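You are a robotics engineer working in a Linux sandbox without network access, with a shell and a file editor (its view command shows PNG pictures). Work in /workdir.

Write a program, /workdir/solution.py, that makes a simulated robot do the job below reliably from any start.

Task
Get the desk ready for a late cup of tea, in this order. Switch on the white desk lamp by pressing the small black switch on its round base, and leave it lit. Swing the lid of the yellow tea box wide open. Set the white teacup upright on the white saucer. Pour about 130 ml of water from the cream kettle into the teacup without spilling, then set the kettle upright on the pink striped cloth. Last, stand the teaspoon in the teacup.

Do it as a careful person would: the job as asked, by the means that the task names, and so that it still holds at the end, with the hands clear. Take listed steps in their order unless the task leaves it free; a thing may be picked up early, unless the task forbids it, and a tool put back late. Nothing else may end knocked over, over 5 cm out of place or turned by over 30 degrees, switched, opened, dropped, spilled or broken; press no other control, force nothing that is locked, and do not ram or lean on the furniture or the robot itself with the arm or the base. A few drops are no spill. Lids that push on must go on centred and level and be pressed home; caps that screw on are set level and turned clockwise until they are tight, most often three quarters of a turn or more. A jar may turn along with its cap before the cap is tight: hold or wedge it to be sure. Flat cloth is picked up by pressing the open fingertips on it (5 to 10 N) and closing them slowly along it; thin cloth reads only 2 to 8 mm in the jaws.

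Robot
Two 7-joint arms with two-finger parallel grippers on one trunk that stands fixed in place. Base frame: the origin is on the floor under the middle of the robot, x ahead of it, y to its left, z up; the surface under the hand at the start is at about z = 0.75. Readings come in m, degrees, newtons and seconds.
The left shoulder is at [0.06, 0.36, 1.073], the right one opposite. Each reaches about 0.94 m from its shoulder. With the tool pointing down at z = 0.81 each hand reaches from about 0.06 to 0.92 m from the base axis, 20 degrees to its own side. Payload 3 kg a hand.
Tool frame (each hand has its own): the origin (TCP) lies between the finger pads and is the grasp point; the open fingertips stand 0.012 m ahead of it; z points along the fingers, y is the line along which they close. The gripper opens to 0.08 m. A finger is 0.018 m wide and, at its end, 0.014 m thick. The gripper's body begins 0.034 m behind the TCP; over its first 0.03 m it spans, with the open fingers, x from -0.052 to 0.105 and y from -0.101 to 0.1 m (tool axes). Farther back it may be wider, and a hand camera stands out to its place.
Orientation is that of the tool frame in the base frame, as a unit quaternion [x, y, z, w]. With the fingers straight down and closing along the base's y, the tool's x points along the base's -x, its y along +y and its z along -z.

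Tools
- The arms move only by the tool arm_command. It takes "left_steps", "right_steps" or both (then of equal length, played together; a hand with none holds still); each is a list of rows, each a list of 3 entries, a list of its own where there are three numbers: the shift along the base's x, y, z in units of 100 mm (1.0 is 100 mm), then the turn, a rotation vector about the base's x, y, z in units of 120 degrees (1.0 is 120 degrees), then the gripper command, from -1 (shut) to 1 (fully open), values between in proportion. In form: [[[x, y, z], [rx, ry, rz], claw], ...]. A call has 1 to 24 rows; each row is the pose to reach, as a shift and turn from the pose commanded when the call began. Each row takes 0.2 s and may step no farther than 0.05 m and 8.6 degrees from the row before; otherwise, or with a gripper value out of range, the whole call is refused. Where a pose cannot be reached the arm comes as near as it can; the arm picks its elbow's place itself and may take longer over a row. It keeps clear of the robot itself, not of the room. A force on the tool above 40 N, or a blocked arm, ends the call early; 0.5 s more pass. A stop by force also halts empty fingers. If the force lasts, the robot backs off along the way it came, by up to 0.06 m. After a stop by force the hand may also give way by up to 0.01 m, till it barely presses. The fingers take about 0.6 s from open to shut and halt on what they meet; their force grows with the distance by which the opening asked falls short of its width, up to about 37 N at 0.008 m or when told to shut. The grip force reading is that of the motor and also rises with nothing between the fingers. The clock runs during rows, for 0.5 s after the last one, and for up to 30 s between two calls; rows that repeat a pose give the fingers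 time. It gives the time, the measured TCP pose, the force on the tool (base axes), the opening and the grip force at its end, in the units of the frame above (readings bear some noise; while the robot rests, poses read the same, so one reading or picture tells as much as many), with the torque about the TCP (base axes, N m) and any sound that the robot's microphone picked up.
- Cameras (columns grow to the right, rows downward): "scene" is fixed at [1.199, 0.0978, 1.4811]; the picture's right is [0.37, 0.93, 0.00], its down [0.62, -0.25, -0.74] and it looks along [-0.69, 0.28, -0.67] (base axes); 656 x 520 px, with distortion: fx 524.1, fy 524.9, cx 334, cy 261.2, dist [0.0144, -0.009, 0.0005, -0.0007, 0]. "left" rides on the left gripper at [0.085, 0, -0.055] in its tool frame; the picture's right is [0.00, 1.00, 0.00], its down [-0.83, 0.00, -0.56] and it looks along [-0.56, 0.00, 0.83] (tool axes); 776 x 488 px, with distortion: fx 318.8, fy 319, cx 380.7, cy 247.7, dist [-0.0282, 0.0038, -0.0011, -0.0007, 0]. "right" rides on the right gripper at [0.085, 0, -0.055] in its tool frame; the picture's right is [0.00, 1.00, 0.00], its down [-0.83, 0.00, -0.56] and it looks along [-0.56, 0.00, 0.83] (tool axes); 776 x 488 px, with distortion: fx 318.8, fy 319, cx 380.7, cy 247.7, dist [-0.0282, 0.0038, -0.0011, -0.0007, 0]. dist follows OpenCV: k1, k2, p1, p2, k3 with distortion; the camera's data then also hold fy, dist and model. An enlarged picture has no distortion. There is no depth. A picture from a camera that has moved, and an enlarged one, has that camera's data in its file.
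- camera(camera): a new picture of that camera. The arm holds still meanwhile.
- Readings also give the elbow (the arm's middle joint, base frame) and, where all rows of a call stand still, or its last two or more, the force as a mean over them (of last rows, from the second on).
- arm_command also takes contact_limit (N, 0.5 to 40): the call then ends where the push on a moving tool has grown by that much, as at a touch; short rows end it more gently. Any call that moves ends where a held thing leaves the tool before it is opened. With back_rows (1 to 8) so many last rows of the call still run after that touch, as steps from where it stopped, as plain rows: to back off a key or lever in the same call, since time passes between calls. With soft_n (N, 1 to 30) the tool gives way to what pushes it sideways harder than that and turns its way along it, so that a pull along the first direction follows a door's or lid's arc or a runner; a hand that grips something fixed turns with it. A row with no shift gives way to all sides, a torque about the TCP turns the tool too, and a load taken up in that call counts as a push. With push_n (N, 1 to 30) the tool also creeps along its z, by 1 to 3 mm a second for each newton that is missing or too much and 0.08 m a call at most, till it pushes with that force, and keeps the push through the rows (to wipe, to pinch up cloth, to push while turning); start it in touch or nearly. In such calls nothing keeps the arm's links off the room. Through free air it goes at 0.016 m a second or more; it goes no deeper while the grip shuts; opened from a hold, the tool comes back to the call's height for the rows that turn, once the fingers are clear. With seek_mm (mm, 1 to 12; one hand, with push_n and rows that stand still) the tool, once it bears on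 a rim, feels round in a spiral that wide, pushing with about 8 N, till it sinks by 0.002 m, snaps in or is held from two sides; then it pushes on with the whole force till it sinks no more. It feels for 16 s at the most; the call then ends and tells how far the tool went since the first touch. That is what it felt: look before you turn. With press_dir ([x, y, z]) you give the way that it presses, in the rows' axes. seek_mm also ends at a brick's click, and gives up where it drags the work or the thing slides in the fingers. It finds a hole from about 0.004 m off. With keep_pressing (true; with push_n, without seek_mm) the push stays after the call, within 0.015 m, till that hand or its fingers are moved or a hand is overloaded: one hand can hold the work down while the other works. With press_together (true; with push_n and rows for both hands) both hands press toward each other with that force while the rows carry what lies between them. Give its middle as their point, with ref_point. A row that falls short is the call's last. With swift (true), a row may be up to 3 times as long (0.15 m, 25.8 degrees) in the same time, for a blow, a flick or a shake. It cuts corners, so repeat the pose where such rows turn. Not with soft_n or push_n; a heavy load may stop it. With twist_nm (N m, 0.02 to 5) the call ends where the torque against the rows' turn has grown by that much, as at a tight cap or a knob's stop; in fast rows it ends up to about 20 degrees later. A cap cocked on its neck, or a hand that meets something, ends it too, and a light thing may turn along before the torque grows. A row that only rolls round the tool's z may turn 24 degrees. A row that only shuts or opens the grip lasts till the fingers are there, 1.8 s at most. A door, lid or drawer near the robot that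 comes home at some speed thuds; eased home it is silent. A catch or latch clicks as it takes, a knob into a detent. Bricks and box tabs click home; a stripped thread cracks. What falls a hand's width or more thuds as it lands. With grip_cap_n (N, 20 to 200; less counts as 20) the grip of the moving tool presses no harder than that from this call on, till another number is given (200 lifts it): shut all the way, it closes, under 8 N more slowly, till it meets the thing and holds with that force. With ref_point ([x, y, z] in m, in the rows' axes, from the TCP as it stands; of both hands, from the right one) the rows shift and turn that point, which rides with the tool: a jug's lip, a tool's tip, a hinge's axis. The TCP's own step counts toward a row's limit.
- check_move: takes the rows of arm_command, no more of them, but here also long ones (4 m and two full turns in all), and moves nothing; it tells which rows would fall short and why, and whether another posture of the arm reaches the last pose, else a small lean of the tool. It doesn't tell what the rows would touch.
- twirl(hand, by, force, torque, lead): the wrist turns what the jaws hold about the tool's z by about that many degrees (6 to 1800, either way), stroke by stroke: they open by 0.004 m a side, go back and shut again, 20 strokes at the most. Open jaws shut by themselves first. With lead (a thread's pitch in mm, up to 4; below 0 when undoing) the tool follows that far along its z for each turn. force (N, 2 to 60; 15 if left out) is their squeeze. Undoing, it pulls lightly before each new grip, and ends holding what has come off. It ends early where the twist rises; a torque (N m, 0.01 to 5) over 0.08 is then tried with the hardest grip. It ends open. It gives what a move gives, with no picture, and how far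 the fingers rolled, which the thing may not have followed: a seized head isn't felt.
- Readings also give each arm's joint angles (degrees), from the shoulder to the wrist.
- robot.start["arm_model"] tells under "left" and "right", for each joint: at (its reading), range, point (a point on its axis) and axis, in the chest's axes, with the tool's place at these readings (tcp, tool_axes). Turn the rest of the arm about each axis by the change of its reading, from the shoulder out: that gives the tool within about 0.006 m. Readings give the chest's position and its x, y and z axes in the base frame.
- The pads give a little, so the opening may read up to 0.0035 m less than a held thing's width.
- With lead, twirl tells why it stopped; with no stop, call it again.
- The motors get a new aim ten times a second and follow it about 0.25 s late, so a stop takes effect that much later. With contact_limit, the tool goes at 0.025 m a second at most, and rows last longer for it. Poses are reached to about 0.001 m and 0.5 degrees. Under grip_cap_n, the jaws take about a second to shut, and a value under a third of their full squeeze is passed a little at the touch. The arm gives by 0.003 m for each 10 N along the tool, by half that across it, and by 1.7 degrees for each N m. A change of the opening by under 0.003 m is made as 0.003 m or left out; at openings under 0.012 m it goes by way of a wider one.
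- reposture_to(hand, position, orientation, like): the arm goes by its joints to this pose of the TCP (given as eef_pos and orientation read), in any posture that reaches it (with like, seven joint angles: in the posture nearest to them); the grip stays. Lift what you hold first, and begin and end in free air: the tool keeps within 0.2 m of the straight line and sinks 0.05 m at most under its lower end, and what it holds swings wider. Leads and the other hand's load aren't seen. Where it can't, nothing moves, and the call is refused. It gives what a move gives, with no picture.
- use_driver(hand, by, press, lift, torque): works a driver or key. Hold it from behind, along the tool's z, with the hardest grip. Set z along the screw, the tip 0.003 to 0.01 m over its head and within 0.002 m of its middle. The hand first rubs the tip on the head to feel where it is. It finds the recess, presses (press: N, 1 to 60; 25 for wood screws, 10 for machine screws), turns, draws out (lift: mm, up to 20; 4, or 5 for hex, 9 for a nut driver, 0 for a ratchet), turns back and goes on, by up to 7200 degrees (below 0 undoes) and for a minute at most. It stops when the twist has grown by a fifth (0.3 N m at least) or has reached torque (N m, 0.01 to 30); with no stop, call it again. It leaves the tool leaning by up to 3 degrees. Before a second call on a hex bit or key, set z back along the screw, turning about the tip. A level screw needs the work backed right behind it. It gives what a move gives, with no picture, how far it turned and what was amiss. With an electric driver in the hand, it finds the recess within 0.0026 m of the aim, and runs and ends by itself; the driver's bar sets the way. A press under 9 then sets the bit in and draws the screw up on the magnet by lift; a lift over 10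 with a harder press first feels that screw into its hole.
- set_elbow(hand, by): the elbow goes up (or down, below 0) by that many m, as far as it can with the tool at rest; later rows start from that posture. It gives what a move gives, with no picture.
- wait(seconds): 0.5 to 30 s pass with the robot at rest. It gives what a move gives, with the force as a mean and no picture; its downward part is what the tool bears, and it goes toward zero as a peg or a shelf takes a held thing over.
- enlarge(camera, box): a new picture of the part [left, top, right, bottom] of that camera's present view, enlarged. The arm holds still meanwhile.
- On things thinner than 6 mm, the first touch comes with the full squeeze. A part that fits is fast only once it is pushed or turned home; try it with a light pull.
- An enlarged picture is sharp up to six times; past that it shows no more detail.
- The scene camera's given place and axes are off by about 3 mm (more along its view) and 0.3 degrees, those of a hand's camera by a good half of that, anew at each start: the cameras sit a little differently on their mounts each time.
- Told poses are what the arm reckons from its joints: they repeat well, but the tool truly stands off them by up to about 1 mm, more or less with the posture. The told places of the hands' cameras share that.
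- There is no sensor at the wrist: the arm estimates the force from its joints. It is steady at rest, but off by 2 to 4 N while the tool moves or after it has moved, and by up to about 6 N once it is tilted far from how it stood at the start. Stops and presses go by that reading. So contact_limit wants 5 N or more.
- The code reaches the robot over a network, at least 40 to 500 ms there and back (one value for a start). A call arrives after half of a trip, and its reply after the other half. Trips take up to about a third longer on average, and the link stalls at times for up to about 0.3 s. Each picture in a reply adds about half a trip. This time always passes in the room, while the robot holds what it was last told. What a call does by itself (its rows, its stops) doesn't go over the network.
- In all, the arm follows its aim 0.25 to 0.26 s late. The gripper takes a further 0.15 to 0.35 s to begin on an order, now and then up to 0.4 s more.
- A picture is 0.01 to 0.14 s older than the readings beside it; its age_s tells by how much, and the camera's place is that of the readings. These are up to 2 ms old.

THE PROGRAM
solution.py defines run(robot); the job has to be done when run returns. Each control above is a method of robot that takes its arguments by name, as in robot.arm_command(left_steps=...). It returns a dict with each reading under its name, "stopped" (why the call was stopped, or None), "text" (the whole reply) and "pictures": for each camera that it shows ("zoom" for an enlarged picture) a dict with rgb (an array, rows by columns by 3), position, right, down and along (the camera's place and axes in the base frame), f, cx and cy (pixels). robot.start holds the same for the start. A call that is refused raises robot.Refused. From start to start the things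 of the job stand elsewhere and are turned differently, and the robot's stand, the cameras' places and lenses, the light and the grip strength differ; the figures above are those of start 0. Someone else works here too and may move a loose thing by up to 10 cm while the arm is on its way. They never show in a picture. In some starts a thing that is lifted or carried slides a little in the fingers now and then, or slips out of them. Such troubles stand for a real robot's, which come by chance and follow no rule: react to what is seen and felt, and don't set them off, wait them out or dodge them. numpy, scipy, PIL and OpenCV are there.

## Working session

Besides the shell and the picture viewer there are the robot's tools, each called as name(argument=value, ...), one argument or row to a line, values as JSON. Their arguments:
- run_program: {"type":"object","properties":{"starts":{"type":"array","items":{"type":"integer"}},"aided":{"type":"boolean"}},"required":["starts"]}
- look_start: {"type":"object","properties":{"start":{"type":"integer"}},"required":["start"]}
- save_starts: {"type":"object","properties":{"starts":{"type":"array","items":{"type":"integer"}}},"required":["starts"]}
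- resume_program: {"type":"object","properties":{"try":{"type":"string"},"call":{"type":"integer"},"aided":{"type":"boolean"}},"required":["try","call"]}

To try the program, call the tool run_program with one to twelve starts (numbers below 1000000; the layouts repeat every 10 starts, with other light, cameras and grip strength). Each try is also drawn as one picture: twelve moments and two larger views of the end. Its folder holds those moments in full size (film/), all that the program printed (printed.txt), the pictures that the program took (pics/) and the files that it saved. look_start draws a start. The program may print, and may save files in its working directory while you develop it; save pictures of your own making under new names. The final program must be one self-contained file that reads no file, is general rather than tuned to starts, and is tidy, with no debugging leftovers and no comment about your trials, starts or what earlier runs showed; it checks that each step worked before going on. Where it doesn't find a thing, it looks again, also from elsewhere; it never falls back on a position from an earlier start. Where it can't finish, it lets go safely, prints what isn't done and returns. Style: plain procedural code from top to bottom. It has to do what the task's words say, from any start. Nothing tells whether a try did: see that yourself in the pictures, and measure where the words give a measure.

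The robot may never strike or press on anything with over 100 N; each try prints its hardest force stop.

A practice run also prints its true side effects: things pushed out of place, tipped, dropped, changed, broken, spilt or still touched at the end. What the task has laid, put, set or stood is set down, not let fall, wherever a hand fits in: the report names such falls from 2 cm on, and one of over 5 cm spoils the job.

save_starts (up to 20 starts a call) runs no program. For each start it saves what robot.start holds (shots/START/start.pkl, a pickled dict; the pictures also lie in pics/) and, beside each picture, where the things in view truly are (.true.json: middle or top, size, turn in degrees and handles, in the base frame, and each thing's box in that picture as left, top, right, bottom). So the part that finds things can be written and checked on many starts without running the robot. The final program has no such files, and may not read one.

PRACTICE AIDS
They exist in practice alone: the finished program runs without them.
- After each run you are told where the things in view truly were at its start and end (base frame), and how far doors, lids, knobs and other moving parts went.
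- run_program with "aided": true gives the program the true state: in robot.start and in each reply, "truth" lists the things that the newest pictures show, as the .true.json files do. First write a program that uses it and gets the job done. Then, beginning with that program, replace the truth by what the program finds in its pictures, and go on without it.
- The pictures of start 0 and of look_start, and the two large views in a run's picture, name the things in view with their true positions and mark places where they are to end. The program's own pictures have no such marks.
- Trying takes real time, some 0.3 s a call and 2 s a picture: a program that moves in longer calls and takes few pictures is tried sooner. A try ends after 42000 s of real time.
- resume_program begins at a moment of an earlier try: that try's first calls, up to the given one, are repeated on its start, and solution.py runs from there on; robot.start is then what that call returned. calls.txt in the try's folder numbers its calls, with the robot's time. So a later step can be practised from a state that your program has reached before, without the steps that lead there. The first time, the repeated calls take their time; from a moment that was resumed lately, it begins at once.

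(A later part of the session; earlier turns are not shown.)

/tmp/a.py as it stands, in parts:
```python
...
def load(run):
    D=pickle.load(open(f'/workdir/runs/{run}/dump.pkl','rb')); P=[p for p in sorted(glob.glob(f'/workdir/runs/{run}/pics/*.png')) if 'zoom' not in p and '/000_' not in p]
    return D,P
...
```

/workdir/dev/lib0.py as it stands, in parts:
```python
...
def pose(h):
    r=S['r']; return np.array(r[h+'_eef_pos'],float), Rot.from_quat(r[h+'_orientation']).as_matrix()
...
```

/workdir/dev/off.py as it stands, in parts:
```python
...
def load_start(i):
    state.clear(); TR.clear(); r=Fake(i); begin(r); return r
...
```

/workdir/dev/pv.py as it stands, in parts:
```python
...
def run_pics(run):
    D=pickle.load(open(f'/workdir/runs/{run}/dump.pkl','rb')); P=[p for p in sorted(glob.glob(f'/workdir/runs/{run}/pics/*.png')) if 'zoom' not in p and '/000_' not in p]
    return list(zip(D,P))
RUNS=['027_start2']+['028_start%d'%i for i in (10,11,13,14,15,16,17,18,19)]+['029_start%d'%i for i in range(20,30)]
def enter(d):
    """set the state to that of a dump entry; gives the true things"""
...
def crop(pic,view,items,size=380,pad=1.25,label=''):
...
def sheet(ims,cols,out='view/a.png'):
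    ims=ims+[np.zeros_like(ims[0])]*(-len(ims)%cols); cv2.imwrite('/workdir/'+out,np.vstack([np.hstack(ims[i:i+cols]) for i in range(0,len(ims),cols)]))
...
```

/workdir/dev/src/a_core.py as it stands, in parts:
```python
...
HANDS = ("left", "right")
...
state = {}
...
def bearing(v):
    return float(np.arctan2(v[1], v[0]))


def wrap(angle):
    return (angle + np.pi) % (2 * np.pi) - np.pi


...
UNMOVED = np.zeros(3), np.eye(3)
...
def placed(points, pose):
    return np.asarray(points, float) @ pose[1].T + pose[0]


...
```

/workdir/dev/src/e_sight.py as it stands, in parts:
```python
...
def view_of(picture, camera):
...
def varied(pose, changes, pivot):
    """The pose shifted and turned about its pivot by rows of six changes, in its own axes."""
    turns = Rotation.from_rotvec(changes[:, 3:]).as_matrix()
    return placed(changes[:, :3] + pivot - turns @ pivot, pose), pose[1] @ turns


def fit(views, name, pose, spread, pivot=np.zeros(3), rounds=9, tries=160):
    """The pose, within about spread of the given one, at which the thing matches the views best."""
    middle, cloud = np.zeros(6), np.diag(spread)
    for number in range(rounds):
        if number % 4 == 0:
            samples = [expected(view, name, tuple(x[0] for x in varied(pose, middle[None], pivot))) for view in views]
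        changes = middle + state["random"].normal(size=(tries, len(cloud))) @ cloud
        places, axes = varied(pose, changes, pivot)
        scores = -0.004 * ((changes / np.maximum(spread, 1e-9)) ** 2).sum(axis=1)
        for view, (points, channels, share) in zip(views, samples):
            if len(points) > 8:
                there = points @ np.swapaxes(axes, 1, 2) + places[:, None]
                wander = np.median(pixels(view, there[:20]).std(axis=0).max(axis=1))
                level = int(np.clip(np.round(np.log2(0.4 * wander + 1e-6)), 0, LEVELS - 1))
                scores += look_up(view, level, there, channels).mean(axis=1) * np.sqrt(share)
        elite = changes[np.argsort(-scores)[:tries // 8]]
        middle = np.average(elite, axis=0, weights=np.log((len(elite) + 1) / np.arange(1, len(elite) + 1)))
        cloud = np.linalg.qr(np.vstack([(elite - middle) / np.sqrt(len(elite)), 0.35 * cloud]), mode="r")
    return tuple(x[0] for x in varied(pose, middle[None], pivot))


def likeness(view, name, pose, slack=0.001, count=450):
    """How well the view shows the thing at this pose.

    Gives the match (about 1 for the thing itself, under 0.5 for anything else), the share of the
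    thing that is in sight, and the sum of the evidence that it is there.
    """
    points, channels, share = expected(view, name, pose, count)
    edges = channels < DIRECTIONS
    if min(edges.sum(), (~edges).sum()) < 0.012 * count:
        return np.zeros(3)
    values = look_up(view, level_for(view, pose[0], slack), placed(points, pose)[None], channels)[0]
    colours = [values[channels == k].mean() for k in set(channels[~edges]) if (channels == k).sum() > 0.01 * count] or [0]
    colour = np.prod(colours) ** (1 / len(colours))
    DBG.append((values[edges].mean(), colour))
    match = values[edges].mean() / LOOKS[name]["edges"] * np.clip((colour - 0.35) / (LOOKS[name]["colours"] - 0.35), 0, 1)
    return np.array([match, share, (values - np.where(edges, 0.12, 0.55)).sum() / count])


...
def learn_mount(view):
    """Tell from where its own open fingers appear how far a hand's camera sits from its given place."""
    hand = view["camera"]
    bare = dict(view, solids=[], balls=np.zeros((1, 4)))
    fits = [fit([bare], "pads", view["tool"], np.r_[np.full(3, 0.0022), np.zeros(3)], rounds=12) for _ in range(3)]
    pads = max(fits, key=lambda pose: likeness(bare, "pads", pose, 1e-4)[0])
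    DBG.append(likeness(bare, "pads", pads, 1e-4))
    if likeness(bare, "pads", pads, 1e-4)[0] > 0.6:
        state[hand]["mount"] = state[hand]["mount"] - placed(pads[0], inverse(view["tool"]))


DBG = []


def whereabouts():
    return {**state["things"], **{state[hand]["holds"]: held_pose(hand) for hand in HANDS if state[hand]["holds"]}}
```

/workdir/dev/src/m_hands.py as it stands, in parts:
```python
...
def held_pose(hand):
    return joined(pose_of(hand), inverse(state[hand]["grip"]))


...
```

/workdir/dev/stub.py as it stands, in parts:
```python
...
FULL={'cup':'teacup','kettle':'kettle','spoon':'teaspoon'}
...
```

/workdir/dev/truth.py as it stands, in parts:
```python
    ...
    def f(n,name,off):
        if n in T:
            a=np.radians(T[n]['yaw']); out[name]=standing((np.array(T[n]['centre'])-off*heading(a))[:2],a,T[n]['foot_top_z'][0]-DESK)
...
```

```bash
cd /workdir; cat runs/029_start22/log.txt | grep -v '   W' | cut -c1-260 | head -70; cat runs/029_start22/printed.txt | head; ls runs/029_start22 runs/029_start22/pics | tr '\n' ' ' | cut -c1-1500
```

```text
[9.1 s, 10 real] switch_on_lamp
[9.1 s, 25 real]   plan get at the lamp right ease 0.84 cost 0.44 nudge 0
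[23.1 s, 36 real] lit? {'centre': [0.893, -0.167, 0.772], 'now': -0.0}
[28.6 s, 40 real]       ['heard: click', 'stopped in row 11 (right hand): the force on the tool changed by as mu'] F [-0.1 -3.9  7.2] off [ 0.1 -0.3 19. ]
[30.9 s, 44 real] lit? {'centre': [0.893, -0.167, 0.772], 'now': -0.0}
[37.4 s, 49 real] lit? {'centre': [0.893, -0.167, 0.772], 'now': -0.0}
[37.4 s, 51 real]    after {'centre': [0.391, -0.29, 0.848], 'yaw': 0.0, 'tilt': 0, 'foot_top_z': [0.75, 0.946]} {'centre': [0.485, -0.103, 0.781], 'yaw': 21.0, 'tilt': 0, 'foot_top_z': [0.75, 0.812]}
[37.4 s, 51 real] open_tea_box
[37.4 s, 52 real]   plan get at the box right ease 0.90 cost 0.64 nudge 0
[64.0 s, 80 real] lid {'centre': [0.7, -0.12, 0.83], 'now': 107.4} {'centre': [0.661, -0.12, 0.774], 'yaw': -90.0, 'tilt': 0, 'foot_top_z': [0.75, 0.799]}
[69.0 s, 87 real]    after {'centre': [0.391, -0.29, 0.848], 'yaw': 0.0, 'tilt': 0, 'foot_top_z': [0.75, 0.946]} {'centre': [0.485, -0.103, 0.781], 'yaw': 21.0, 'tilt': 0, 'foot_top_z': [0.75, 0.812]}
[69.0 s, 87 real] set_cup_on_saucer
[69.0 s, 95 real]   plan get at the cup right ease 0.58 cost 0.28 nudge 0
[89.9 s, 113 real] load cup w 0.0045 F [-2.1 -1.1 -2.2] T [ 0.28 -0.12 -0.12] believed [ 0.484 -0.103  0.796] yaw 21 tilt 0 {'centre': [0.484, -0.104, 0.796], 'yaw': 19.0, 'tilt': 0, 'foot_top_z': [0.764, 0.827]}
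[89.9 s, 115 real]   plan carry the cup to the saucer right ease 0.58 cost 0.19 nudge 0
[95.9 s, 122 real] load cup w 0.0045 F [-1.2  0.2 -1.3] T [ 0.01 -0.03  0.04] believed [ 0.582 -0.285  0.815] yaw 21 tilt 0 {'centre': [0.582, -0.286, 0.815], 'yaw': 19.0, 'tilt': 0, 'foot_top_z': [0.784, 0.846]}
[100.7 s, 129 real]       ['stopped in row 8 (right hand): the force on the tool changed by as muc'] F [-1.8 -0.9  0.6] off [0.4 0.2 8.1]
[111.3 s, 141 real]    after {'centre': [0.391, -0.29, 0.848], 'yaw': 0.0, 'tilt': 0, 'foot_top_z': [0.75, 0.946]} {'centre': [0.582, -0.286, 0.787], 'yaw': 19.0, 'tilt': 0, 'foot_top_z': [0.756, 0.818]}
[111.3 s, 141 real] pour_and_rest
[111.3 s, 147 real]   plan get at the kettle right ease 0.80 cost 0.43 nudge 0
[139.2 s, 173 real] load kettle w 0.0227 F [ -1.6  -4.8 -13.7] T [ 0.54 -0.28 -0.12] believed [ 0.289 -0.291  0.947] yaw 1 tilt 46 {'centre': [0.291, -0.289, 0.948], 'yaw': -2.0, 'tilt': 46, 'foot_top_z': [0.801, 1.096]}
[139.2 s, 174 real]   plan bring the kettle to the cup right ease 1.00 cost 0.30 nudge 0
[149.2 s, 190 real] load kettle w 0.0229 F [ -1.8   0.4 -13.5] T [-0.35 -0.06  0.11] believed [ 0.487 -0.437  0.955] yaw -120 tilt 46 {'centre': [0.488, -0.442, 0.957], 'yaw': -124.0, 'tilt': 47, 'foot_top_z': [0.807, 1.106]}
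[154.1 s, 198 real] tilt 50.0 poured 0 flow 1.7 [[152.6, 1574.9], [153.8, 1572.9]]
[160.0 s, 205 real] tilt 52.5 poured 16 flow 4.3 [[156.2, 1488.3], [157.4, 1470.9], [158.6, 1469.9], [159.8, 1472.0]]
[164.8 s, 212 real] tilt 54.0 poured 22 flow 0.0 [[162.2, 1570.8], [163.4, 1570.8], [164.6, 1570.8]]
[169.7 s, 220 real] tilt 55.5 poured 22 flow 0.0 [[167.0, 1452.6], [168.2, 1452.6], [169.4, 1452.6]]
[174.5 s, 226 real] tilt 57.0 poured 23 flow 0.4 [[172.0, 1414.9], [173.0, 1414.9], [174.2, 1413.9]]
[179.3 s, 233 real] tilt 58.5 poured 20 flow 0.0 [[176.8, 1531.1], [177.8, 1535.2], [179.0, 1534.1]]
[184.1 s, 319 real] tilt 60.0 poured 27 flow 2.2 [[181.6, 1549.4], [182.8, 1547.4], [183.8, 1544.3]]
[189.0 s, 398 real] tilt 61.5 poured 26 flow 0.0 [[186.4, 1669.7], [187.6, 1671.8], [188.8, 1673.8]]
[193.8 s, 456 real] tilt 63.0 poured 28 flow 0.0 [[191.2, 1519.9], [192.4, 1517.8], [193.6, 1519.9]]
[199.0 s, 539 real] tilt 64.5 poured 26 flow 0.0 [[196.4, 1488.3], [197.6, 1489.3], [198.8, 1490.3]]
[203.9 s, 706 real] tilt 66.0 poured 25 flow 0.0 [[201.2, 1541.3], [202.4, 1542.3], [203.6, 1542.3]]
[208.7 s, 869 real] tilt 67.5 poured 25 flow 0.0 [[206.2, 1454.6], [207.2, 1456.7], [208.4, 1454.6]]
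[213.5 s, 1024 real] tilt 69.0 poured 24 flow 0.0 [[211.0, 1577.0], [212.2, 1577.0], [213.2, 1578.0]]
[218.3 s, 1206 real] tilt 70.5 poured 25 flow 0.4 [[215.8, 1721.7], [217.0, 1721.7], [218.0, 1720.7]]
[223.2 s, 1390 real] tilt 72.0 poured 34 flow 2.1 [[220.6, 1569.8], [221.8, 1566.8], [223.0, 1564.7]]
[228.0 s, 1585 real] tilt 73.5 poured 43 flow 1.3 [[225.4, 1602.4], [226.6, 1599.4], [227.8, 1599.4]]
[232.8 s, 1776 real] tilt 75.0 poured 58 flow 3.1 [[230.2, 1529.1], [231.4, 1524.0], [232.6, 1521.9]]
[237.7 s, 1945 real] tilt 76.5 poured 76 flow 3.8 [[235.0, 1562.7], [236.2, 1557.6], [237.4, 1553.5]]
[242.7 s, 2110 real] tilt 78.0 poured 101 flow 5.1 [[240.0, 1450.6], [241.2, 1443.4], [242.4, 1438.3]]
[248.0 s, 2241 real] load kettle w 0.0229 F [ -2.1   1.  -14.9] T [-0.21  0.17  0.09] believed [ 0.487 -0.435  0.954] yaw -120 tilt 46 {'centre': [0.492, -0.439, 0.957], 'yaw': -131.0, 'tilt': 44, 'foot_top_z': [0.81, 1.104]}
[248.0 s, 2243 real]   plan bring the kettle to the cloth right ease 1.00 cost 0.04 nudge 0
[251.0 s, 2248 real] load kettle w 0.0229 F [ -2.3   0.2 -14.4] T [-0.08  0.03  0.08] believed [ 0.446 -0.439  0.946] yaw -120 tilt 46 {'centre': [0.451, -0.443, 0.949], 'yaw': -131.0, 'tilt': 44, 'foot_top_z': [0.802, 1.096]}
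[256.7 s, 2267 real]       ['stopped in row 13 (right hand): the force on the tool changed by as mu'] F [-2.3  1.  -9.1] off [-0.2 -0.   9.2]
[274.4 s, 2324 real]    after {'centre': [0.401, -0.533, 0.852], 'yaw': -126.0, 'tilt': 1, 'foot_top_z': [0.752, 0.951]} {'centre': [0.582, -0.286, 0.787], 'yaw': 19.0, 'tilt': 0, 'foot_top_z': [0.756, 0.818]}
[274.4 s, 2324 real] stand_spoon_in_cup
[274.4 s, 2328 real]   plan get at the spoon right ease 0.94 cost 0.65 nudge -22
[293.4 s, 2342 real]       ['stopped in row 24 (right hand): the force on the tool changed by as mu'] F [-2.9 -2.5  3.1] off [ 0.4 -0.1  4.3]
[298.0 s, 2348 real] load spoon w 0.0019 F [-2.4 -1.8 -1.1] T [ 0.25 -0.23 -0.07] believed [ 0.609 -0.442  0.772] yaw 68 tilt 0 {'centre': [0.607, -0.441, 0.778], 'yaw': 78.0, 'tilt': 91, 'foot_top_z': [0.755, 0.8]}
[298.0 s, 2350 real]   plan bring the spoon to the cup right ease 0.80 cost 0.26 nudge 0
[304.2 s, 2358 real] load spoon w 0.0019 F [-1.2 -4.4  1.8] T [ 0.74 -0.07 -0.09] believed [ 0.558 -0.32   0.904] yaw 68 tilt 58 {'centre': [0.558, -0.315, 0.906], 'yaw': 83.0, 'tilt': 99, 'foot_top_z': [0.842, 0.97]}
[314.7 s, 2381 real] spoon {'centre': [0.557, -0.319, 0.811], 'yaw': 75.0, 'tilt': 44, 'foot_top_z': [0.757, 0.865]} {'centre': [0.581, -0.286, 0.787], 'yaw': 19.0, 'tilt': 0, 'foot_top_z': [0.756, 0.818]}
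[321.1 s, 2390 real]    after {'centre': [0.401, -0.533, 0.852], 'yaw': -126.0, 'tilt': 1, 'foot_top_z': [0.752, 0.951]} {'centre': [0.581, -0.286, 0.787], 'yaw': 19.0, 'tilt': 0, 'foot_top_z': [0.756, 0.818]}
poured 106.96619688723281 real 2390.3844487667084
runs/029_start22: calls.txt dump.pkl film film.png log.txt pics printed.txt solution.py  runs/029_start22/pics: 000_left.json 000_left.png 000_right.json 000_right.png 000_scene.json 000_scene.png 006_scene.json 006_scene.png 007_left.json 007_left.png 008_right.json 008_right.png 013_right.json 013_right.png 014_scene.json 014_scene.png 019_scene.json 019_scene.png 023_scene.json 023_scene.png 024_scene.json 024_scene.png 025_left.json 025_left.png 026_right.json 026_right.png 031_right.json 031_right.png 040_right.json 040_right.png 043_scene.json 043_scene.png 044_left.json 044_left.png 045_right.json 045_right.png 049_right.json 049_right.png 052_right.json 052_right.png 057_right.json 057_right.png 058_scene.json 058_scene.png 059_right.json 059_right.png 062_right.json 062_right.png 063_right.json 063_right.png 069_right.json 069_right.png 070_right.json 070_right.png 075_scene.json 075_scene.png 076_left.json 076_left.png 077_right.json 077_right.png 082_right.json 082_right.png 085_right.json 085_right.png 087_right.json 087_right.png 093_right.json 093_right.png 094_scene.json 094_scene.png 098_right.json 098_right.png 099_scene.json 099_scene.png 109_zoom.json 109_zoom.png 114_zoom.json 114_zoom.png 120_zoom.json 120_zoom.png 125_zoom.json 125_zoom.png 131_zoom.json 131_zoom.png 136_zoom.json 136_zoom.png 142_zoom.json 142_zoom.png 147_zoom.json 147_zoom.png 153_zoom.json 153_zoom.png 158_zoom.json 158_zoom.png 164_zoom.json 164_zoom.png 169_zoom.json 169_zoom.png 1
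```

```bash
cd /workdir; python3 - <<'X'
import re
p='dev/src/e_sight.py'; s=open(p).read()
s=s.replace('''    """The pose shifted and turned about its pivot by rows of six changes, in its own axes."""
    turns = Rotation.from_rotvec(changes[:, 3:]).as_matrix()
    return placed(changes[:, :3] + pivot - turns @ pivot, pose), pose[1] @ turns
''','''    """The pose shifted and turned by rows of six changes, which are given in a frame fixed to it, the pivot."""
    turns = Rotation.from_rotvec(changes[:, 3:] @ pivot[1].T).as_matrix()
    return placed(placed(changes[:, :3], pivot) - turns @ pivot[0], pose), pose[1] @ turns
''')
s=s.replace("pivot=np.zeros(3), rounds","pivot=UNMOVED, rounds")
s=s.replace("    DBG.append((values[edges].mean(), colour))\n","").replace("    DBG.append(likeness(bare, \"pads\", pads, 1e-4))\n","").replace("DBG = []\n\n\n","")
open(p,'w').write(s)
X
cat > dev/tload.py <<'X'
exec(open('/workdir/dev/pv.py').read())
name=sys.argv[1]; ims=[]; sel=sys.argv[2].split(',') if len(sys.argv)>2 else None
SLIPS={'cup':(0.003,0.001,0.003,0.03,0.12,0.04),'kettle':(0.003,0.001,0.003,0.05,0.05,0.03),'spoon':(0.003,0.0005,0.002,0.03,0.1,0.05)}
OFF={'cup':[0.013,0,0.031],'kettle':[0.031,0,0.098],'spoon':[0,0,0.007]}
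for run in RUNS:
    if sel and run[-2:] not in sel: continue
    r=load_start(int(run.split('start')[1])); state['things']={}
    for h in HANDS: learn_mount(view_of(r.start['pictures'][h],h))
    for d,p in run_pics(run):
        if d['tag']!='load '+name: continue
        T=enter(d); pic=load(p); v=view_of(pic,d['cam']); hand=d['cam']; t=d['truth'][FULL[name]]; state['things'].pop(name)
        th=held_pose(hand); shape='raised spoon' if name=='spoon' else name; t0=time.time()
        F=[fit([v],shape,th,k*np.array(SLIPS[name]),state[hand]['grip'],rounds=12) for k in (0.5,1,2)]
        L=[likeness(v,shape,f) for f in F]; k=int(np.argmax([l[2] for l in L])); f=F[k]
        desc=lambda f:np.r_[1000*(placed(OFF[name],f)-t['centre']),np.degrees(wrap(bearing(f[1][:,0])-np.radians(t['yaw']))),np.degrees(np.arccos(f[1][2,2].clip(-1,1)))-t['tilt']].round()
        print(run[-2:],p[-13:-10],'before',desc(th),'%.2f'%likeness(v,shape,th)[0],'after',desc(f),L[k].round(2),k,'%.1fs'%(time.time()-t0))
        ims.append(crop(pic,v,[(shape,f)],300,label=run[-2:]+' '+p[-13:-10]))
sheet(ims[:24],6)
X
python3 dev/tload.py cup
```

```text
t2 056 before [ 1.  0. -0.  3. -1.] 0.16 after [ 2. -2. -1. -1. -0.] [0.68 0.83 0.09] 2 0.1s
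t2 061 before [ 1.  0. -0.  3.  0.] 0.13 after [ 3. -1. -1. -1.  1.] [0.69 0.85 0.11] 2 0.1s
10 /06 before [-0.  1. -0. -1.  0.] 0.18 after [-1. -1.  1.  2.  2.] [0.63 0.79 0.08] 2 0.1s
10 /06 before [ 0.  1. -0. -1.  0.] 0.23 after [-1. -1.  1.  1.  1.] [0.85 0.77 0.12] 0 0.1s
11 058 before [ 0. -2. -1.  2.  0.] 0.29 after [ 0. -2.  1. -1.  2.] [0.97 0.82 0.14] 2 0.1s
11 064 before [-1. -1. -1.  2. -1.] 0.30 after [-0. -2.  0. -1. -0.] [0.85 0.84 0.14] 2 0.1s
13 063 before [ 1.  1.  0. -1.  0.] 0.32 after [ 0.  1. -0.  2.  1.] [0.87 0.81 0.12] 1 0.1s
13 069 before [ 1. -0.  0. -2.  0.] 0.34 after [-1.  1. -1.  0.  1.] [0.86 0.81 0.14] 2 0.1s
14 057 before [-1.  0.  0. -0.  0.] 0.20 after [-2. -0.  1.  1.  2.] [1.01 0.78 0.12] 1 0.1s
14 063 before [-0. -1.  0.  0.  0.] 0.42 after [-2. -2. -0.  0.  2.] [0.74 0.77 0.11] 1 0.1s
15 /06 before [-1. -1. -0. -1.  0.] 0.17 after [-3. -2.  2. -0.  2.] [0.58 0.76 0.07] 1 0.1s
15 /06 before [ 0. -3.  1. -1.  0.] 0.20 after [ 1. -2.  2.  1.  0.] [0.72 0.78 0.09] 1 0.1s
16 061 before [-2.  1.  0. -2.  0.] 0.31 after [-1. -1.  0. -1.  1.] [0.85 0.77 0.09] 0 0.1s
16 067 before [-2. -0. -0. -2. -1.] 0.44 after [-3. -2. -1. -2.  1.] [0.82 0.79 0.11] 2 0.1s
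18 058 before [ 0.  1. -0. -0.  0.] 0.09 after [ 1.  0.  1. -2.  4.] [0.37 0.8  0.06] 2 0.1s
18 063 before [ 0.  0. -1. -0.  0.] 0.16 after [ 1. -2. -2. -1.  1.] [0.79 0.82 0.13] 2 0.1s
19 058 before [ 0. -1. -0. -1. -1.] 0.40 after [-0. -1.  0. -1.  0.] [0.91 0.8  0.1 ] 0 0.1s
19 064 before [-0. -0.  0. -1. -1.] 0.37 after [-1. -0.  0. -1.  0.] [0.81 0.81 0.11] 1 0.1s
20 /06 before [-2. -1. -0.  2.  0.] 0.18 after [-1. -2.  2.  4.  2.] [0.65 0.76 0.08] 2 0.1s
20 /06 before [-1. -2.  0.  2.  0.] 0.27 after [-1. -3.  2.  5.  1.] [0.89 0.76 0.12] 2 0.1s
21 057 before [-1. -0.  0.  0.  0.] 0.17 after [-3. -0. -1.  0.  2.] [0.87 0.81 0.11] 2 0.1s
21 063 before [-0. -0.  1.  0.  0.] 0.32 after [ 1. -1.  1. -1.  1.] [0.86 0.81 0.13] 2 0.1s
22 057 before [ 0.  1. -0.  2.  0.] 0.17 after [ 1. -1. -1. -1.  2.] [0.65 0.83 0.09] 2 0.1s
22 062 before [ 0.  1. -0.  2.  0.] 0.39 after [ 1. -1. -0. -1.  1.] [0.85 0.81 0.13] 2 0.1s
23 065 before [ 0.  1. -0. -3.  0.] 0.22 after [-2.  1. -1.  0.  2.] [0.78 0.81 0.12] 2 0.2s
23 071 before [ 0.  2. -0. -2.  0.] 0.33 after [0. 2. 1. 1. 0.] [0.73 0.83 0.13] 2 0.1s
24 061 before [-2. -0.  0.  1.  0.] 0.49 after [-3.  1. -1.  0.  1.] [1.09 0.79 0.12] 2 0.1s
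24 067 before [ 0. -1.  0.  1.  0.] 0.32 after [-1. -1.  1.  1.  3.] [0.76 0.82 0.1 ] 1 0.1s
25 /07 before [ 0. -1.  0.  0.  0.] 0.12 after [-2. -1.  0. -0.  1.] [1.02 0.76 0.11] 1 0.1s
25 /08 before [-1. -1.  0. -0.  0.] 0.08 after [-1.  1.  1. -1.  1.] [0.93 0.77 0.12] 2 0.1s
26 062 before [-1. -0.  1. -0.  0.] 0.57 after [-2. -0.  0. -1.  2.] [0.96 0.77 0.1 ] 0 0.1s
26 068 before [-1. -1.  0. -0.  0.] 0.33 after [ 0. -0.  1. -1.  1.] [0.82 0.77 0.1 ] 1 0.1s
27 /06 before [-1. -1. -1. -2.  0.] 0.35 after [-1. -2. -0. -3.  2.] [1.12 0.74 0.12] 1 0.1s
27 /07 before [-1. -1. -1. -2.  0.] 0.05 after [ 1. -2.  0. -0.  2.] [1.03 0.76 0.12] 2 0.1s
28 059 before [1. 1. 0. 0. 0.] 0.17 after [-0.  2.  2. -0.  3.] [0.32 0.77 0.06] 1 0.1s
28 064 before [ 15.   1.  14.  10. -23.] 0.09 after [ 1.  1. -1.  5. -1.] [0.83 0.69 0.11] 2 0.1s
28 066 before [ 15.   1.  14.  10. -23.] 0.09 after [ 1.  1. -0.  0. -1.] [0.97 0.72 0.13] 2 0.1s
28 070 before [ 15.   2.  14.   9. -23.] 0.02 after [  9.   4.  10.   7. -17.] [0.48 0.74 0.07] 1 0.1s
28 072 before [ 15.   2.  14.   9. -23.] 0.00 after [ 2.  3.  2.  1. -3.] [0.81 0.71 0.11] 2 0.1s
28 076 before [ 15.   1.  14.   9. -22.] 0.03 after [ 1.  1.  0. -0.  0.] [0.93 0.72 0.13] 2 0.1s
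29 057 before [ 0. -1.  0.  1.  0.] 0.48 after [-2. -2. -0. -2.  1.] [0.86 0.81 0.1 ] 2 0.1s
29 063 before [-0. -1.  1.  1.  0.] 0.38 after [-2. -1. -0. -2.  1.] [0.83 0.79 0.11] 1 0.1s
```

```bash
cd /workdir; sed -i 's/for k in (0.5,1,2)\]/for k in (0.5,1,2,0.5,1,2,3)]; F=[fit([v],shape,f,0.3*np.array(SLIPS[name]),state[hand]["grip"],rounds=8) for f in F]/' dev/tload.py; python3 dev/tload.py kettle 20,21,22,23,24,25,26,27,29
```

```text
20 /09 before [-2. -8.  1. -3.  2.] 0.05 after [ 1. -2. -0.  0.  1.] [1.28 0.4  0.05] 5 0.3s
20 /10 before [ 1.  8.  4. -1. -1.] 0.03 after [-2. -1.  1.  0. -0.] [1.09 0.42 0.05] 2 0.3s
20 /15 before [-1.  4.  3. -4.  0.] -0.14 after [-2. -1.  1. -1.  1.] [1.19 0.44 0.06] 3 0.3s
20 /16 before [-0.  4.  4. -4.  1.] -0.07 after [-2. -1.  1. -1.  1.] [1.1  0.45 0.05] 4 0.3s
21 111 before [ 0. -2. -1. -1. -0.] -0.08 after [ 3. -1. -1.  0. -0.] [0.93 0.35 0.05] 5 0.3s
21 114 before [ 0. -2. -1. -1. -0.] 0.23 after [ 2. -1. -0.  2.  0.] [1.06 0.37 0.05] 3 0.3s
21 176 before [-1. -1. -1. -4.  1.] -0.11 after [ 3.  0.  0. -3. -0.] [0.87 0.34 0.04] 3 0.3s
21 180 before [-1. -2. -1. -4.  1.] 0.05 after [ 3. -1. -1.  1.  0.] [1.22 0.33 0.05] 2 0.3s
22 093 before [-2. -2. -1.  3. -0.] 0.20 after [-2. -1. -1. -1.  0.] [0.95 0.4  0.04] 6 0.3s
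22 098 before [-1.  5. -2.  4. -1.] -0.07 after [ 0.  3. -1.  0. -0.] [1.23 0.38 0.05] 4 0.3s
22 206 before [-5.  4. -3. 11.  2.] 0.01 after [ 3.  1. -0. -2. -1.] [0.98 0.44 0.05] 2 0.3s
22 209 before [-5.  4. -3. 11.  2.] 0.02 after [ 1.  2. -1. -0. -0.] [0.99 0.45 0.05] 2 0.3s
23 103 before [-2.  2. -0. -3. -0.] 0.18 after [-1. -0. -0. -0. -0.] [0.94 0.38 0.05] 4 0.3s
23 108 before [ 0. -3. -1. -3. -0.] 0.30 after [ 2. -2. -2. -1.  0.] [1.16 0.35 0.05] 4 0.3s
23 169 before [-1. -2. -1. -4.  1.] -0.09 after [ 2. -2. -2. -0.  0.] [1.09 0.32 0.05] 1 0.3s
23 173 before [ 6. -4.  5. -1. -1.] -0.04 after [ 1. -2. -2.  1.  1.] [1.25 0.38 0.06] 5 0.3s
24 097 before [-1. -1. -1. -2.  0.] 0.07 after [-3. -2. -1.  1.  1.] [1.2  0.39 0.05] 2 0.3s
24 101 before [ 1. -0. -1. -2.  1.] 0.13 after [ 1. -1. -1. -1.  1.] [0.98 0.39 0.05] 3 0.3s
24 160 before [ 1. -0. -1. -2.  0.] 0.14 after [ 2. -2. -2. -1. -0.] [1.07 0.4  0.06] 0 0.3s
24 164 before [ 1. -1. -1. -2.  1.] -0.03 after [ 1. -2. -1.  0.  1.] [1.19 0.41 0.06] 4 0.3s
25 /11 before [-0. -2. -0.  2. -0.] 0.43 after [-1.  1.  1.  0.  0.] [1.11 0.41 0.05] 4 0.3s
25 /11 before [ 0.  2. -1.  2. -0.] 0.11 after [ 3.  2.  1. -0.  0.] [0.96 0.4  0.04] 6 0.3s
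25 /17 before [-7.  4. -2. 13.  3.] -0.01 after [ 3.  2.  1. -1.  1.] [1.09 0.42 0.05] 6 0.3s
25 /17 before [ 0.  8. -2. 14.  3.] -0.00 after [ 2.  0.  1. -0.  1.] [0.91 0.42 0.04] 6 0.3s
26 098 before [-1. -2. -1.  3. -0.] 0.06 after [-1.  1.  0.  1.  0.] [1.09 0.41 0.05] 4 0.3s
26 103 before [-1.  2. -2.  3. -0.] 0.22 after [ 1.  2. -1. -0.  0.] [1.19 0.42 0.06] 3 0.3s
26 189 before [-4.  1. -2.  9.  2.] -0.11 after [ 2.  1. -1. -1.  0.] [0.72 0.44 0.04] 2 0.3s
26 192 before [-5.  1. -2.  9.  2.] -0.04 after [ 1.  1. -1. -1.  0.] [0.92 0.42 0.04] 2 0.3s
27 119 before [ 1. -2. -1. -2.  1.] 0.24 after [ 2. -1. -1. -0.  1.] [1.08 0.38 0.06] 2 0.3s
27 122 before [ 1. -1. -1. -2.  1.] 0.24 after [ 2. -1. -1.  0.  1.] [1.13 0.38 0.06] 0 0.3s
27 181 before [ 1. -1. -1. -2. -0.] 0.42 after [ 2.  0. -0. -1. -0.] [1.12 0.37 0.06] 5 0.3s
27 185 before [ 3. -2.  1. -2. -0.] 0.06 after [ 2.  0. -0. -0.  0.] [1.08 0.35 0.05] 1 0.3s
29 093 before [-2. -2. -2.  2.  1.] 0.03 after [-3.  0. -1. -2.  1.] [0.93 0.41 0.04] 6 0.3s
29 098 before [-0.  2. -1.  2.  0.] 0.03 after [ 0.  3. -1. -1. -1.] [0.97 0.44 0.06] 6 0.3s
29 206 before [-0.  2. -1.  2.  1.] -0.04 after [ 0.  2. -1. -0. -0.] [1.06 0.43 0.06] 1 0.3s
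29 209 before [ 0.  2. -2.  3.  1.] 0.04 after [ 0.  3. -1. -1.  0.] [1.   0.46 0.06] 4 0.3s
```

View /workdir/view/a.png

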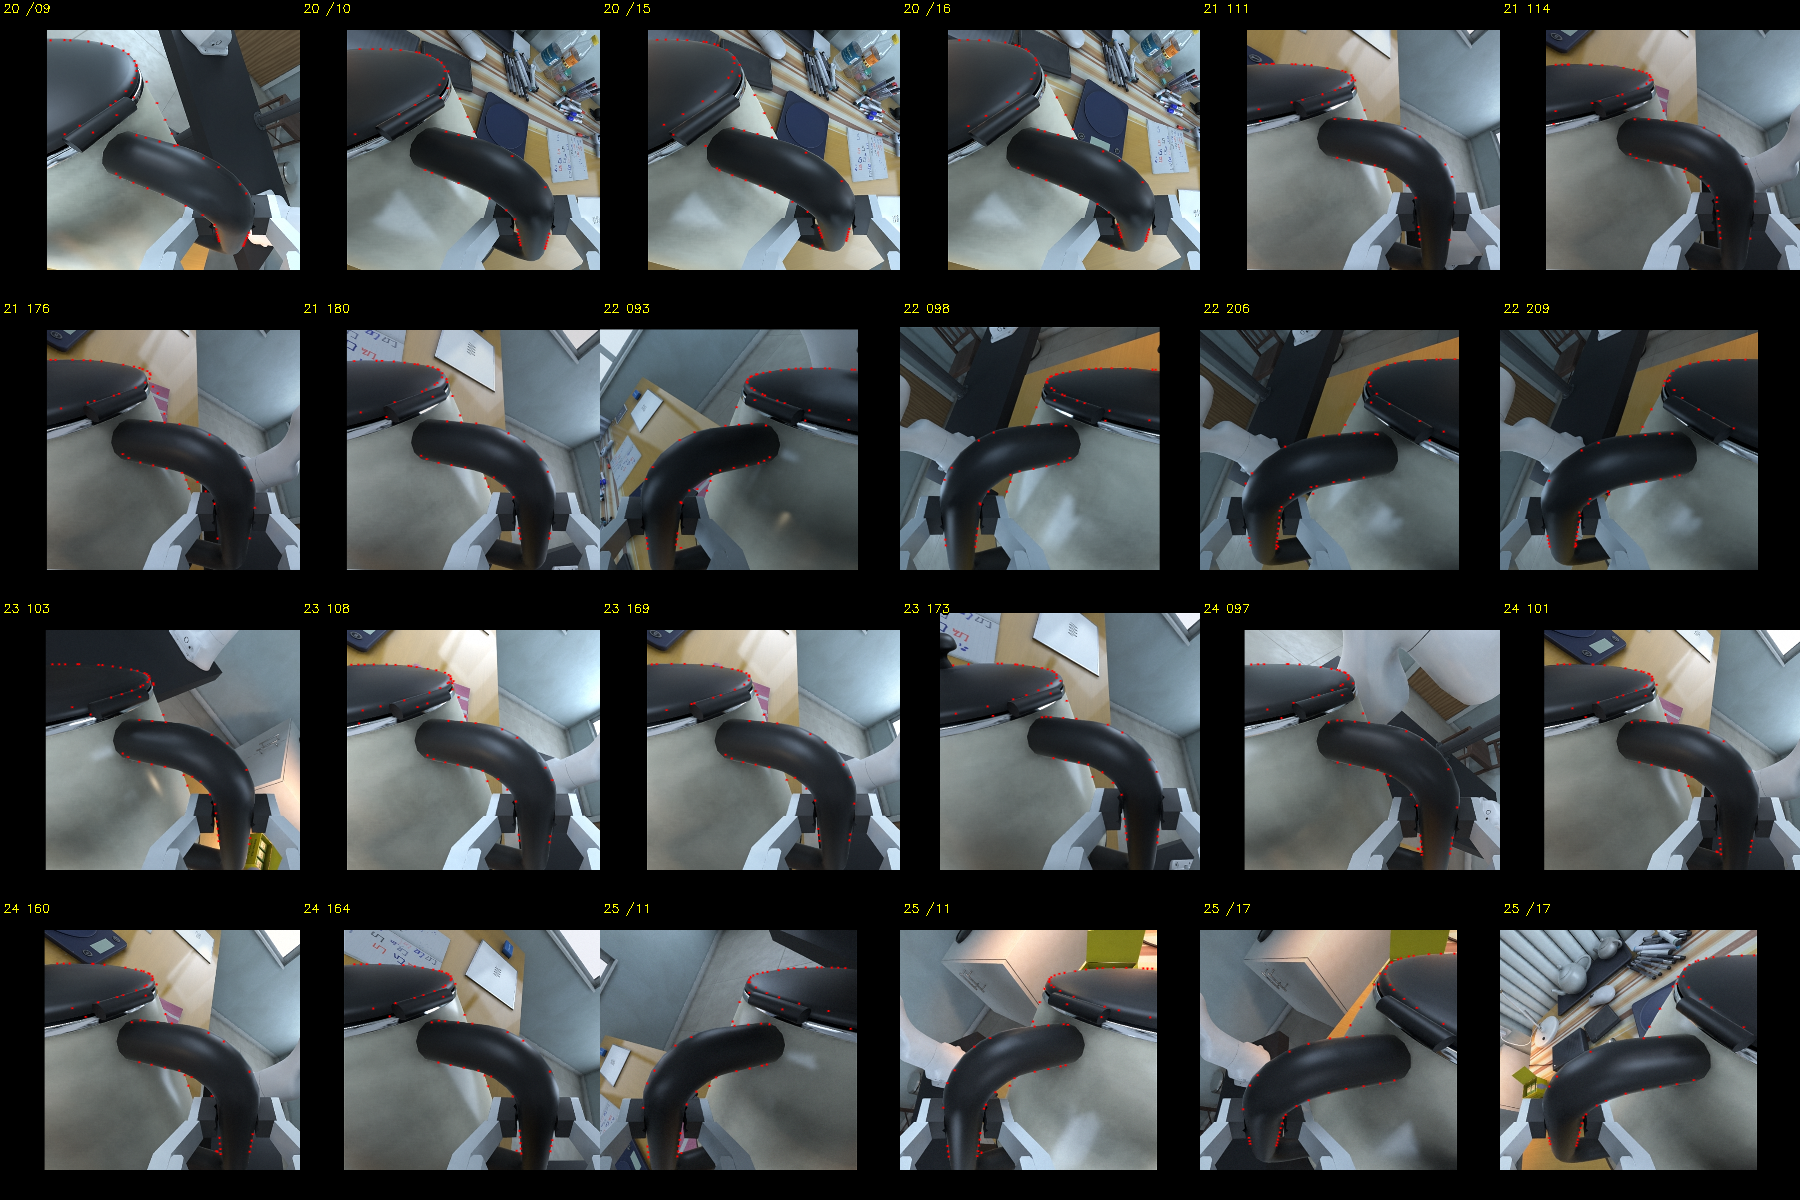

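```bash
cd /workdir; python3 dev/tload.py spoon 20,21,22,23,24,25,26,27,29,11,13,14
```

```text
11 158 before [-3. -3. -1. -0. -3.] 0.57 after [ 1.  0. -0. -0. -3.] [1.01 0.78 0.21] 2 0.6s
11 178 before [0. 0. 0. 1. 0.] 0.87 after [-3. -2. -2.  0.  2.] [1.01 0.52 0.14] 6 0.4s
11 182 before [-0. -1. -1.  1. -0.] 0.48 after [-1. -1. -1.  2. -1.] [0.57 0.5  0.04] 0 0.4s
13 146 before [-0.  0. -0.  0.  0.] 0.63 after [-0. -1.  4. -0.  7.] [1.13 0.78 0.22] 5 0.6s
13 166 before [ 0. -0.  0. -0.  0.] 1.04 after [-0. -3.  0. -0.  6.] [1.16 0.54 0.11] 6 0.4s
13 169 before [ 0.  1. -0. -0.  0.] 0.87 after [-0.  0. -2.  2.  2.] [1.05 0.49 0.1 ] 1 0.4s
14 137 before [ 0.  0. -1.  1.  0.] 0.77 after [-1.  0. -0.  1.  1.] [0.99 0.78 0.23] 3 0.6s
20 /19 before [  3.  -4.  -4.  -9. -92.] 0.00 after [ -2.  -8. -13.  -3. -55.] [0.43 0.29 0.01] 2 0.3s
20 /19 before [ -2.  -6.  -3. -15. -41.] 0.00 after [  -9.  -11.  -11. -127.   -7.] [0.79 0.23 0.04] 6 0.3s
21 207 before [ -2.  -2.  -4. -10. -92.] -0.00 after [  2.  -4. -15. -11. -50.] [ 0.06  0.19 -0.  ] 6 0.3s
21 210 before [ -5.   0.  -2. -16. -41.] -0.00 after [ -4.   2.  -8.  48. -13.] [0.34 0.21 0.02] 5 0.3s
22 237 before [  2.  -1.  -6. -10. -91.] 0.00 after [  3.   2. -11. -13. -64.] [0.6  0.24 0.04] 2 0.3s
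22 240 before [  0.  -5.  -2. -15. -41.] 0.00 after [ -2.  -7.  -5. -53. -13.] [0.47 0.25 0.03] 6 0.3s
23 203 before [ -3.  -2.  -3.  10. -86.] -0.00 after [ -7.   3.  -3.   8. -69.] [ 0.    0.19 -0.01] 6 0.2s
23 250 before [ -2.  -2. -10.  10. -86.] 0.00 after [  2. -14. -30.  12. -52.] [ 0.    0.71 -0.1 ] 2 0.6s
23 254 before [  2.  -9.  -4.  14. -37.] 0.34 after [ -0.   0.  -6.  11. -44.] [0.63 0.71 0.08] 2 0.6s
24 192 before [ -5.  -2.  -3. -10. -92.] -0.00 after [ -1.  -6. -12.  -7. -61.] [ 0.02  0.22 -0.01] 6 0.3s
24 196 before [ -6.  -0.   1. -16. -42.] -0.00 after [ -3.  -5. -10.  -7. -21.] [1.05 0.24 0.05] 6 0.3s
25 /20 before [ 0. -1. -0.  1.  0.] 0.44 after [ 3.  2. -2.  1.  4.] [1.24 0.55 0.14] 6 0.5s
25 /21 before [ 1. -1. -0.  1. -0.] 0.48 after [-2. -2. -3.  2.  3.] [1.16 0.59 0.14] 4 0.5s
26 220 before [-0. -1. -0. -0. -1.] 0.63 after [ 1. -1. -1.  0. -0.] [1.03 0.42 0.09] 0 0.4s
26 223 before [ 1. -0. -0.  0. -0.] 0.69 after [-2.  1. -0. -0.  5.] [1.16 0.53 0.12] 1 0.4s
27 213 before [  2.   2.  -4. -10. -94.] -0.00 after [  4.   2. -10. -15. -71.] [0.45 0.26 0.01] 2 0.3s
27 216 before [  4.   2.  -2. -17. -42.] -0.00 after [  9.  -4.  -4.  11. -24.] [0.79 0.27 0.06] 2 0.3s
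29 237 before [ -1.  -3.  -3. -10. -92.] -0.00 after [  1.  -4.  -6.  -9. -91.] [ 0.    0.25 -0.02] 2 0.3s
29 /25 before [ -1.   1.  -3.   2. -13.] -0.24 after [  1.   3.  -2.   3. -11.] [1.04 0.5  0.12] 1 0.5s
29 /26 before [-1. -1. -2.  5. -2.] 0.54 after [ -3.  -7. -10.   8.   8.] [0.93 0.48 0.11] 6 0.5s
```

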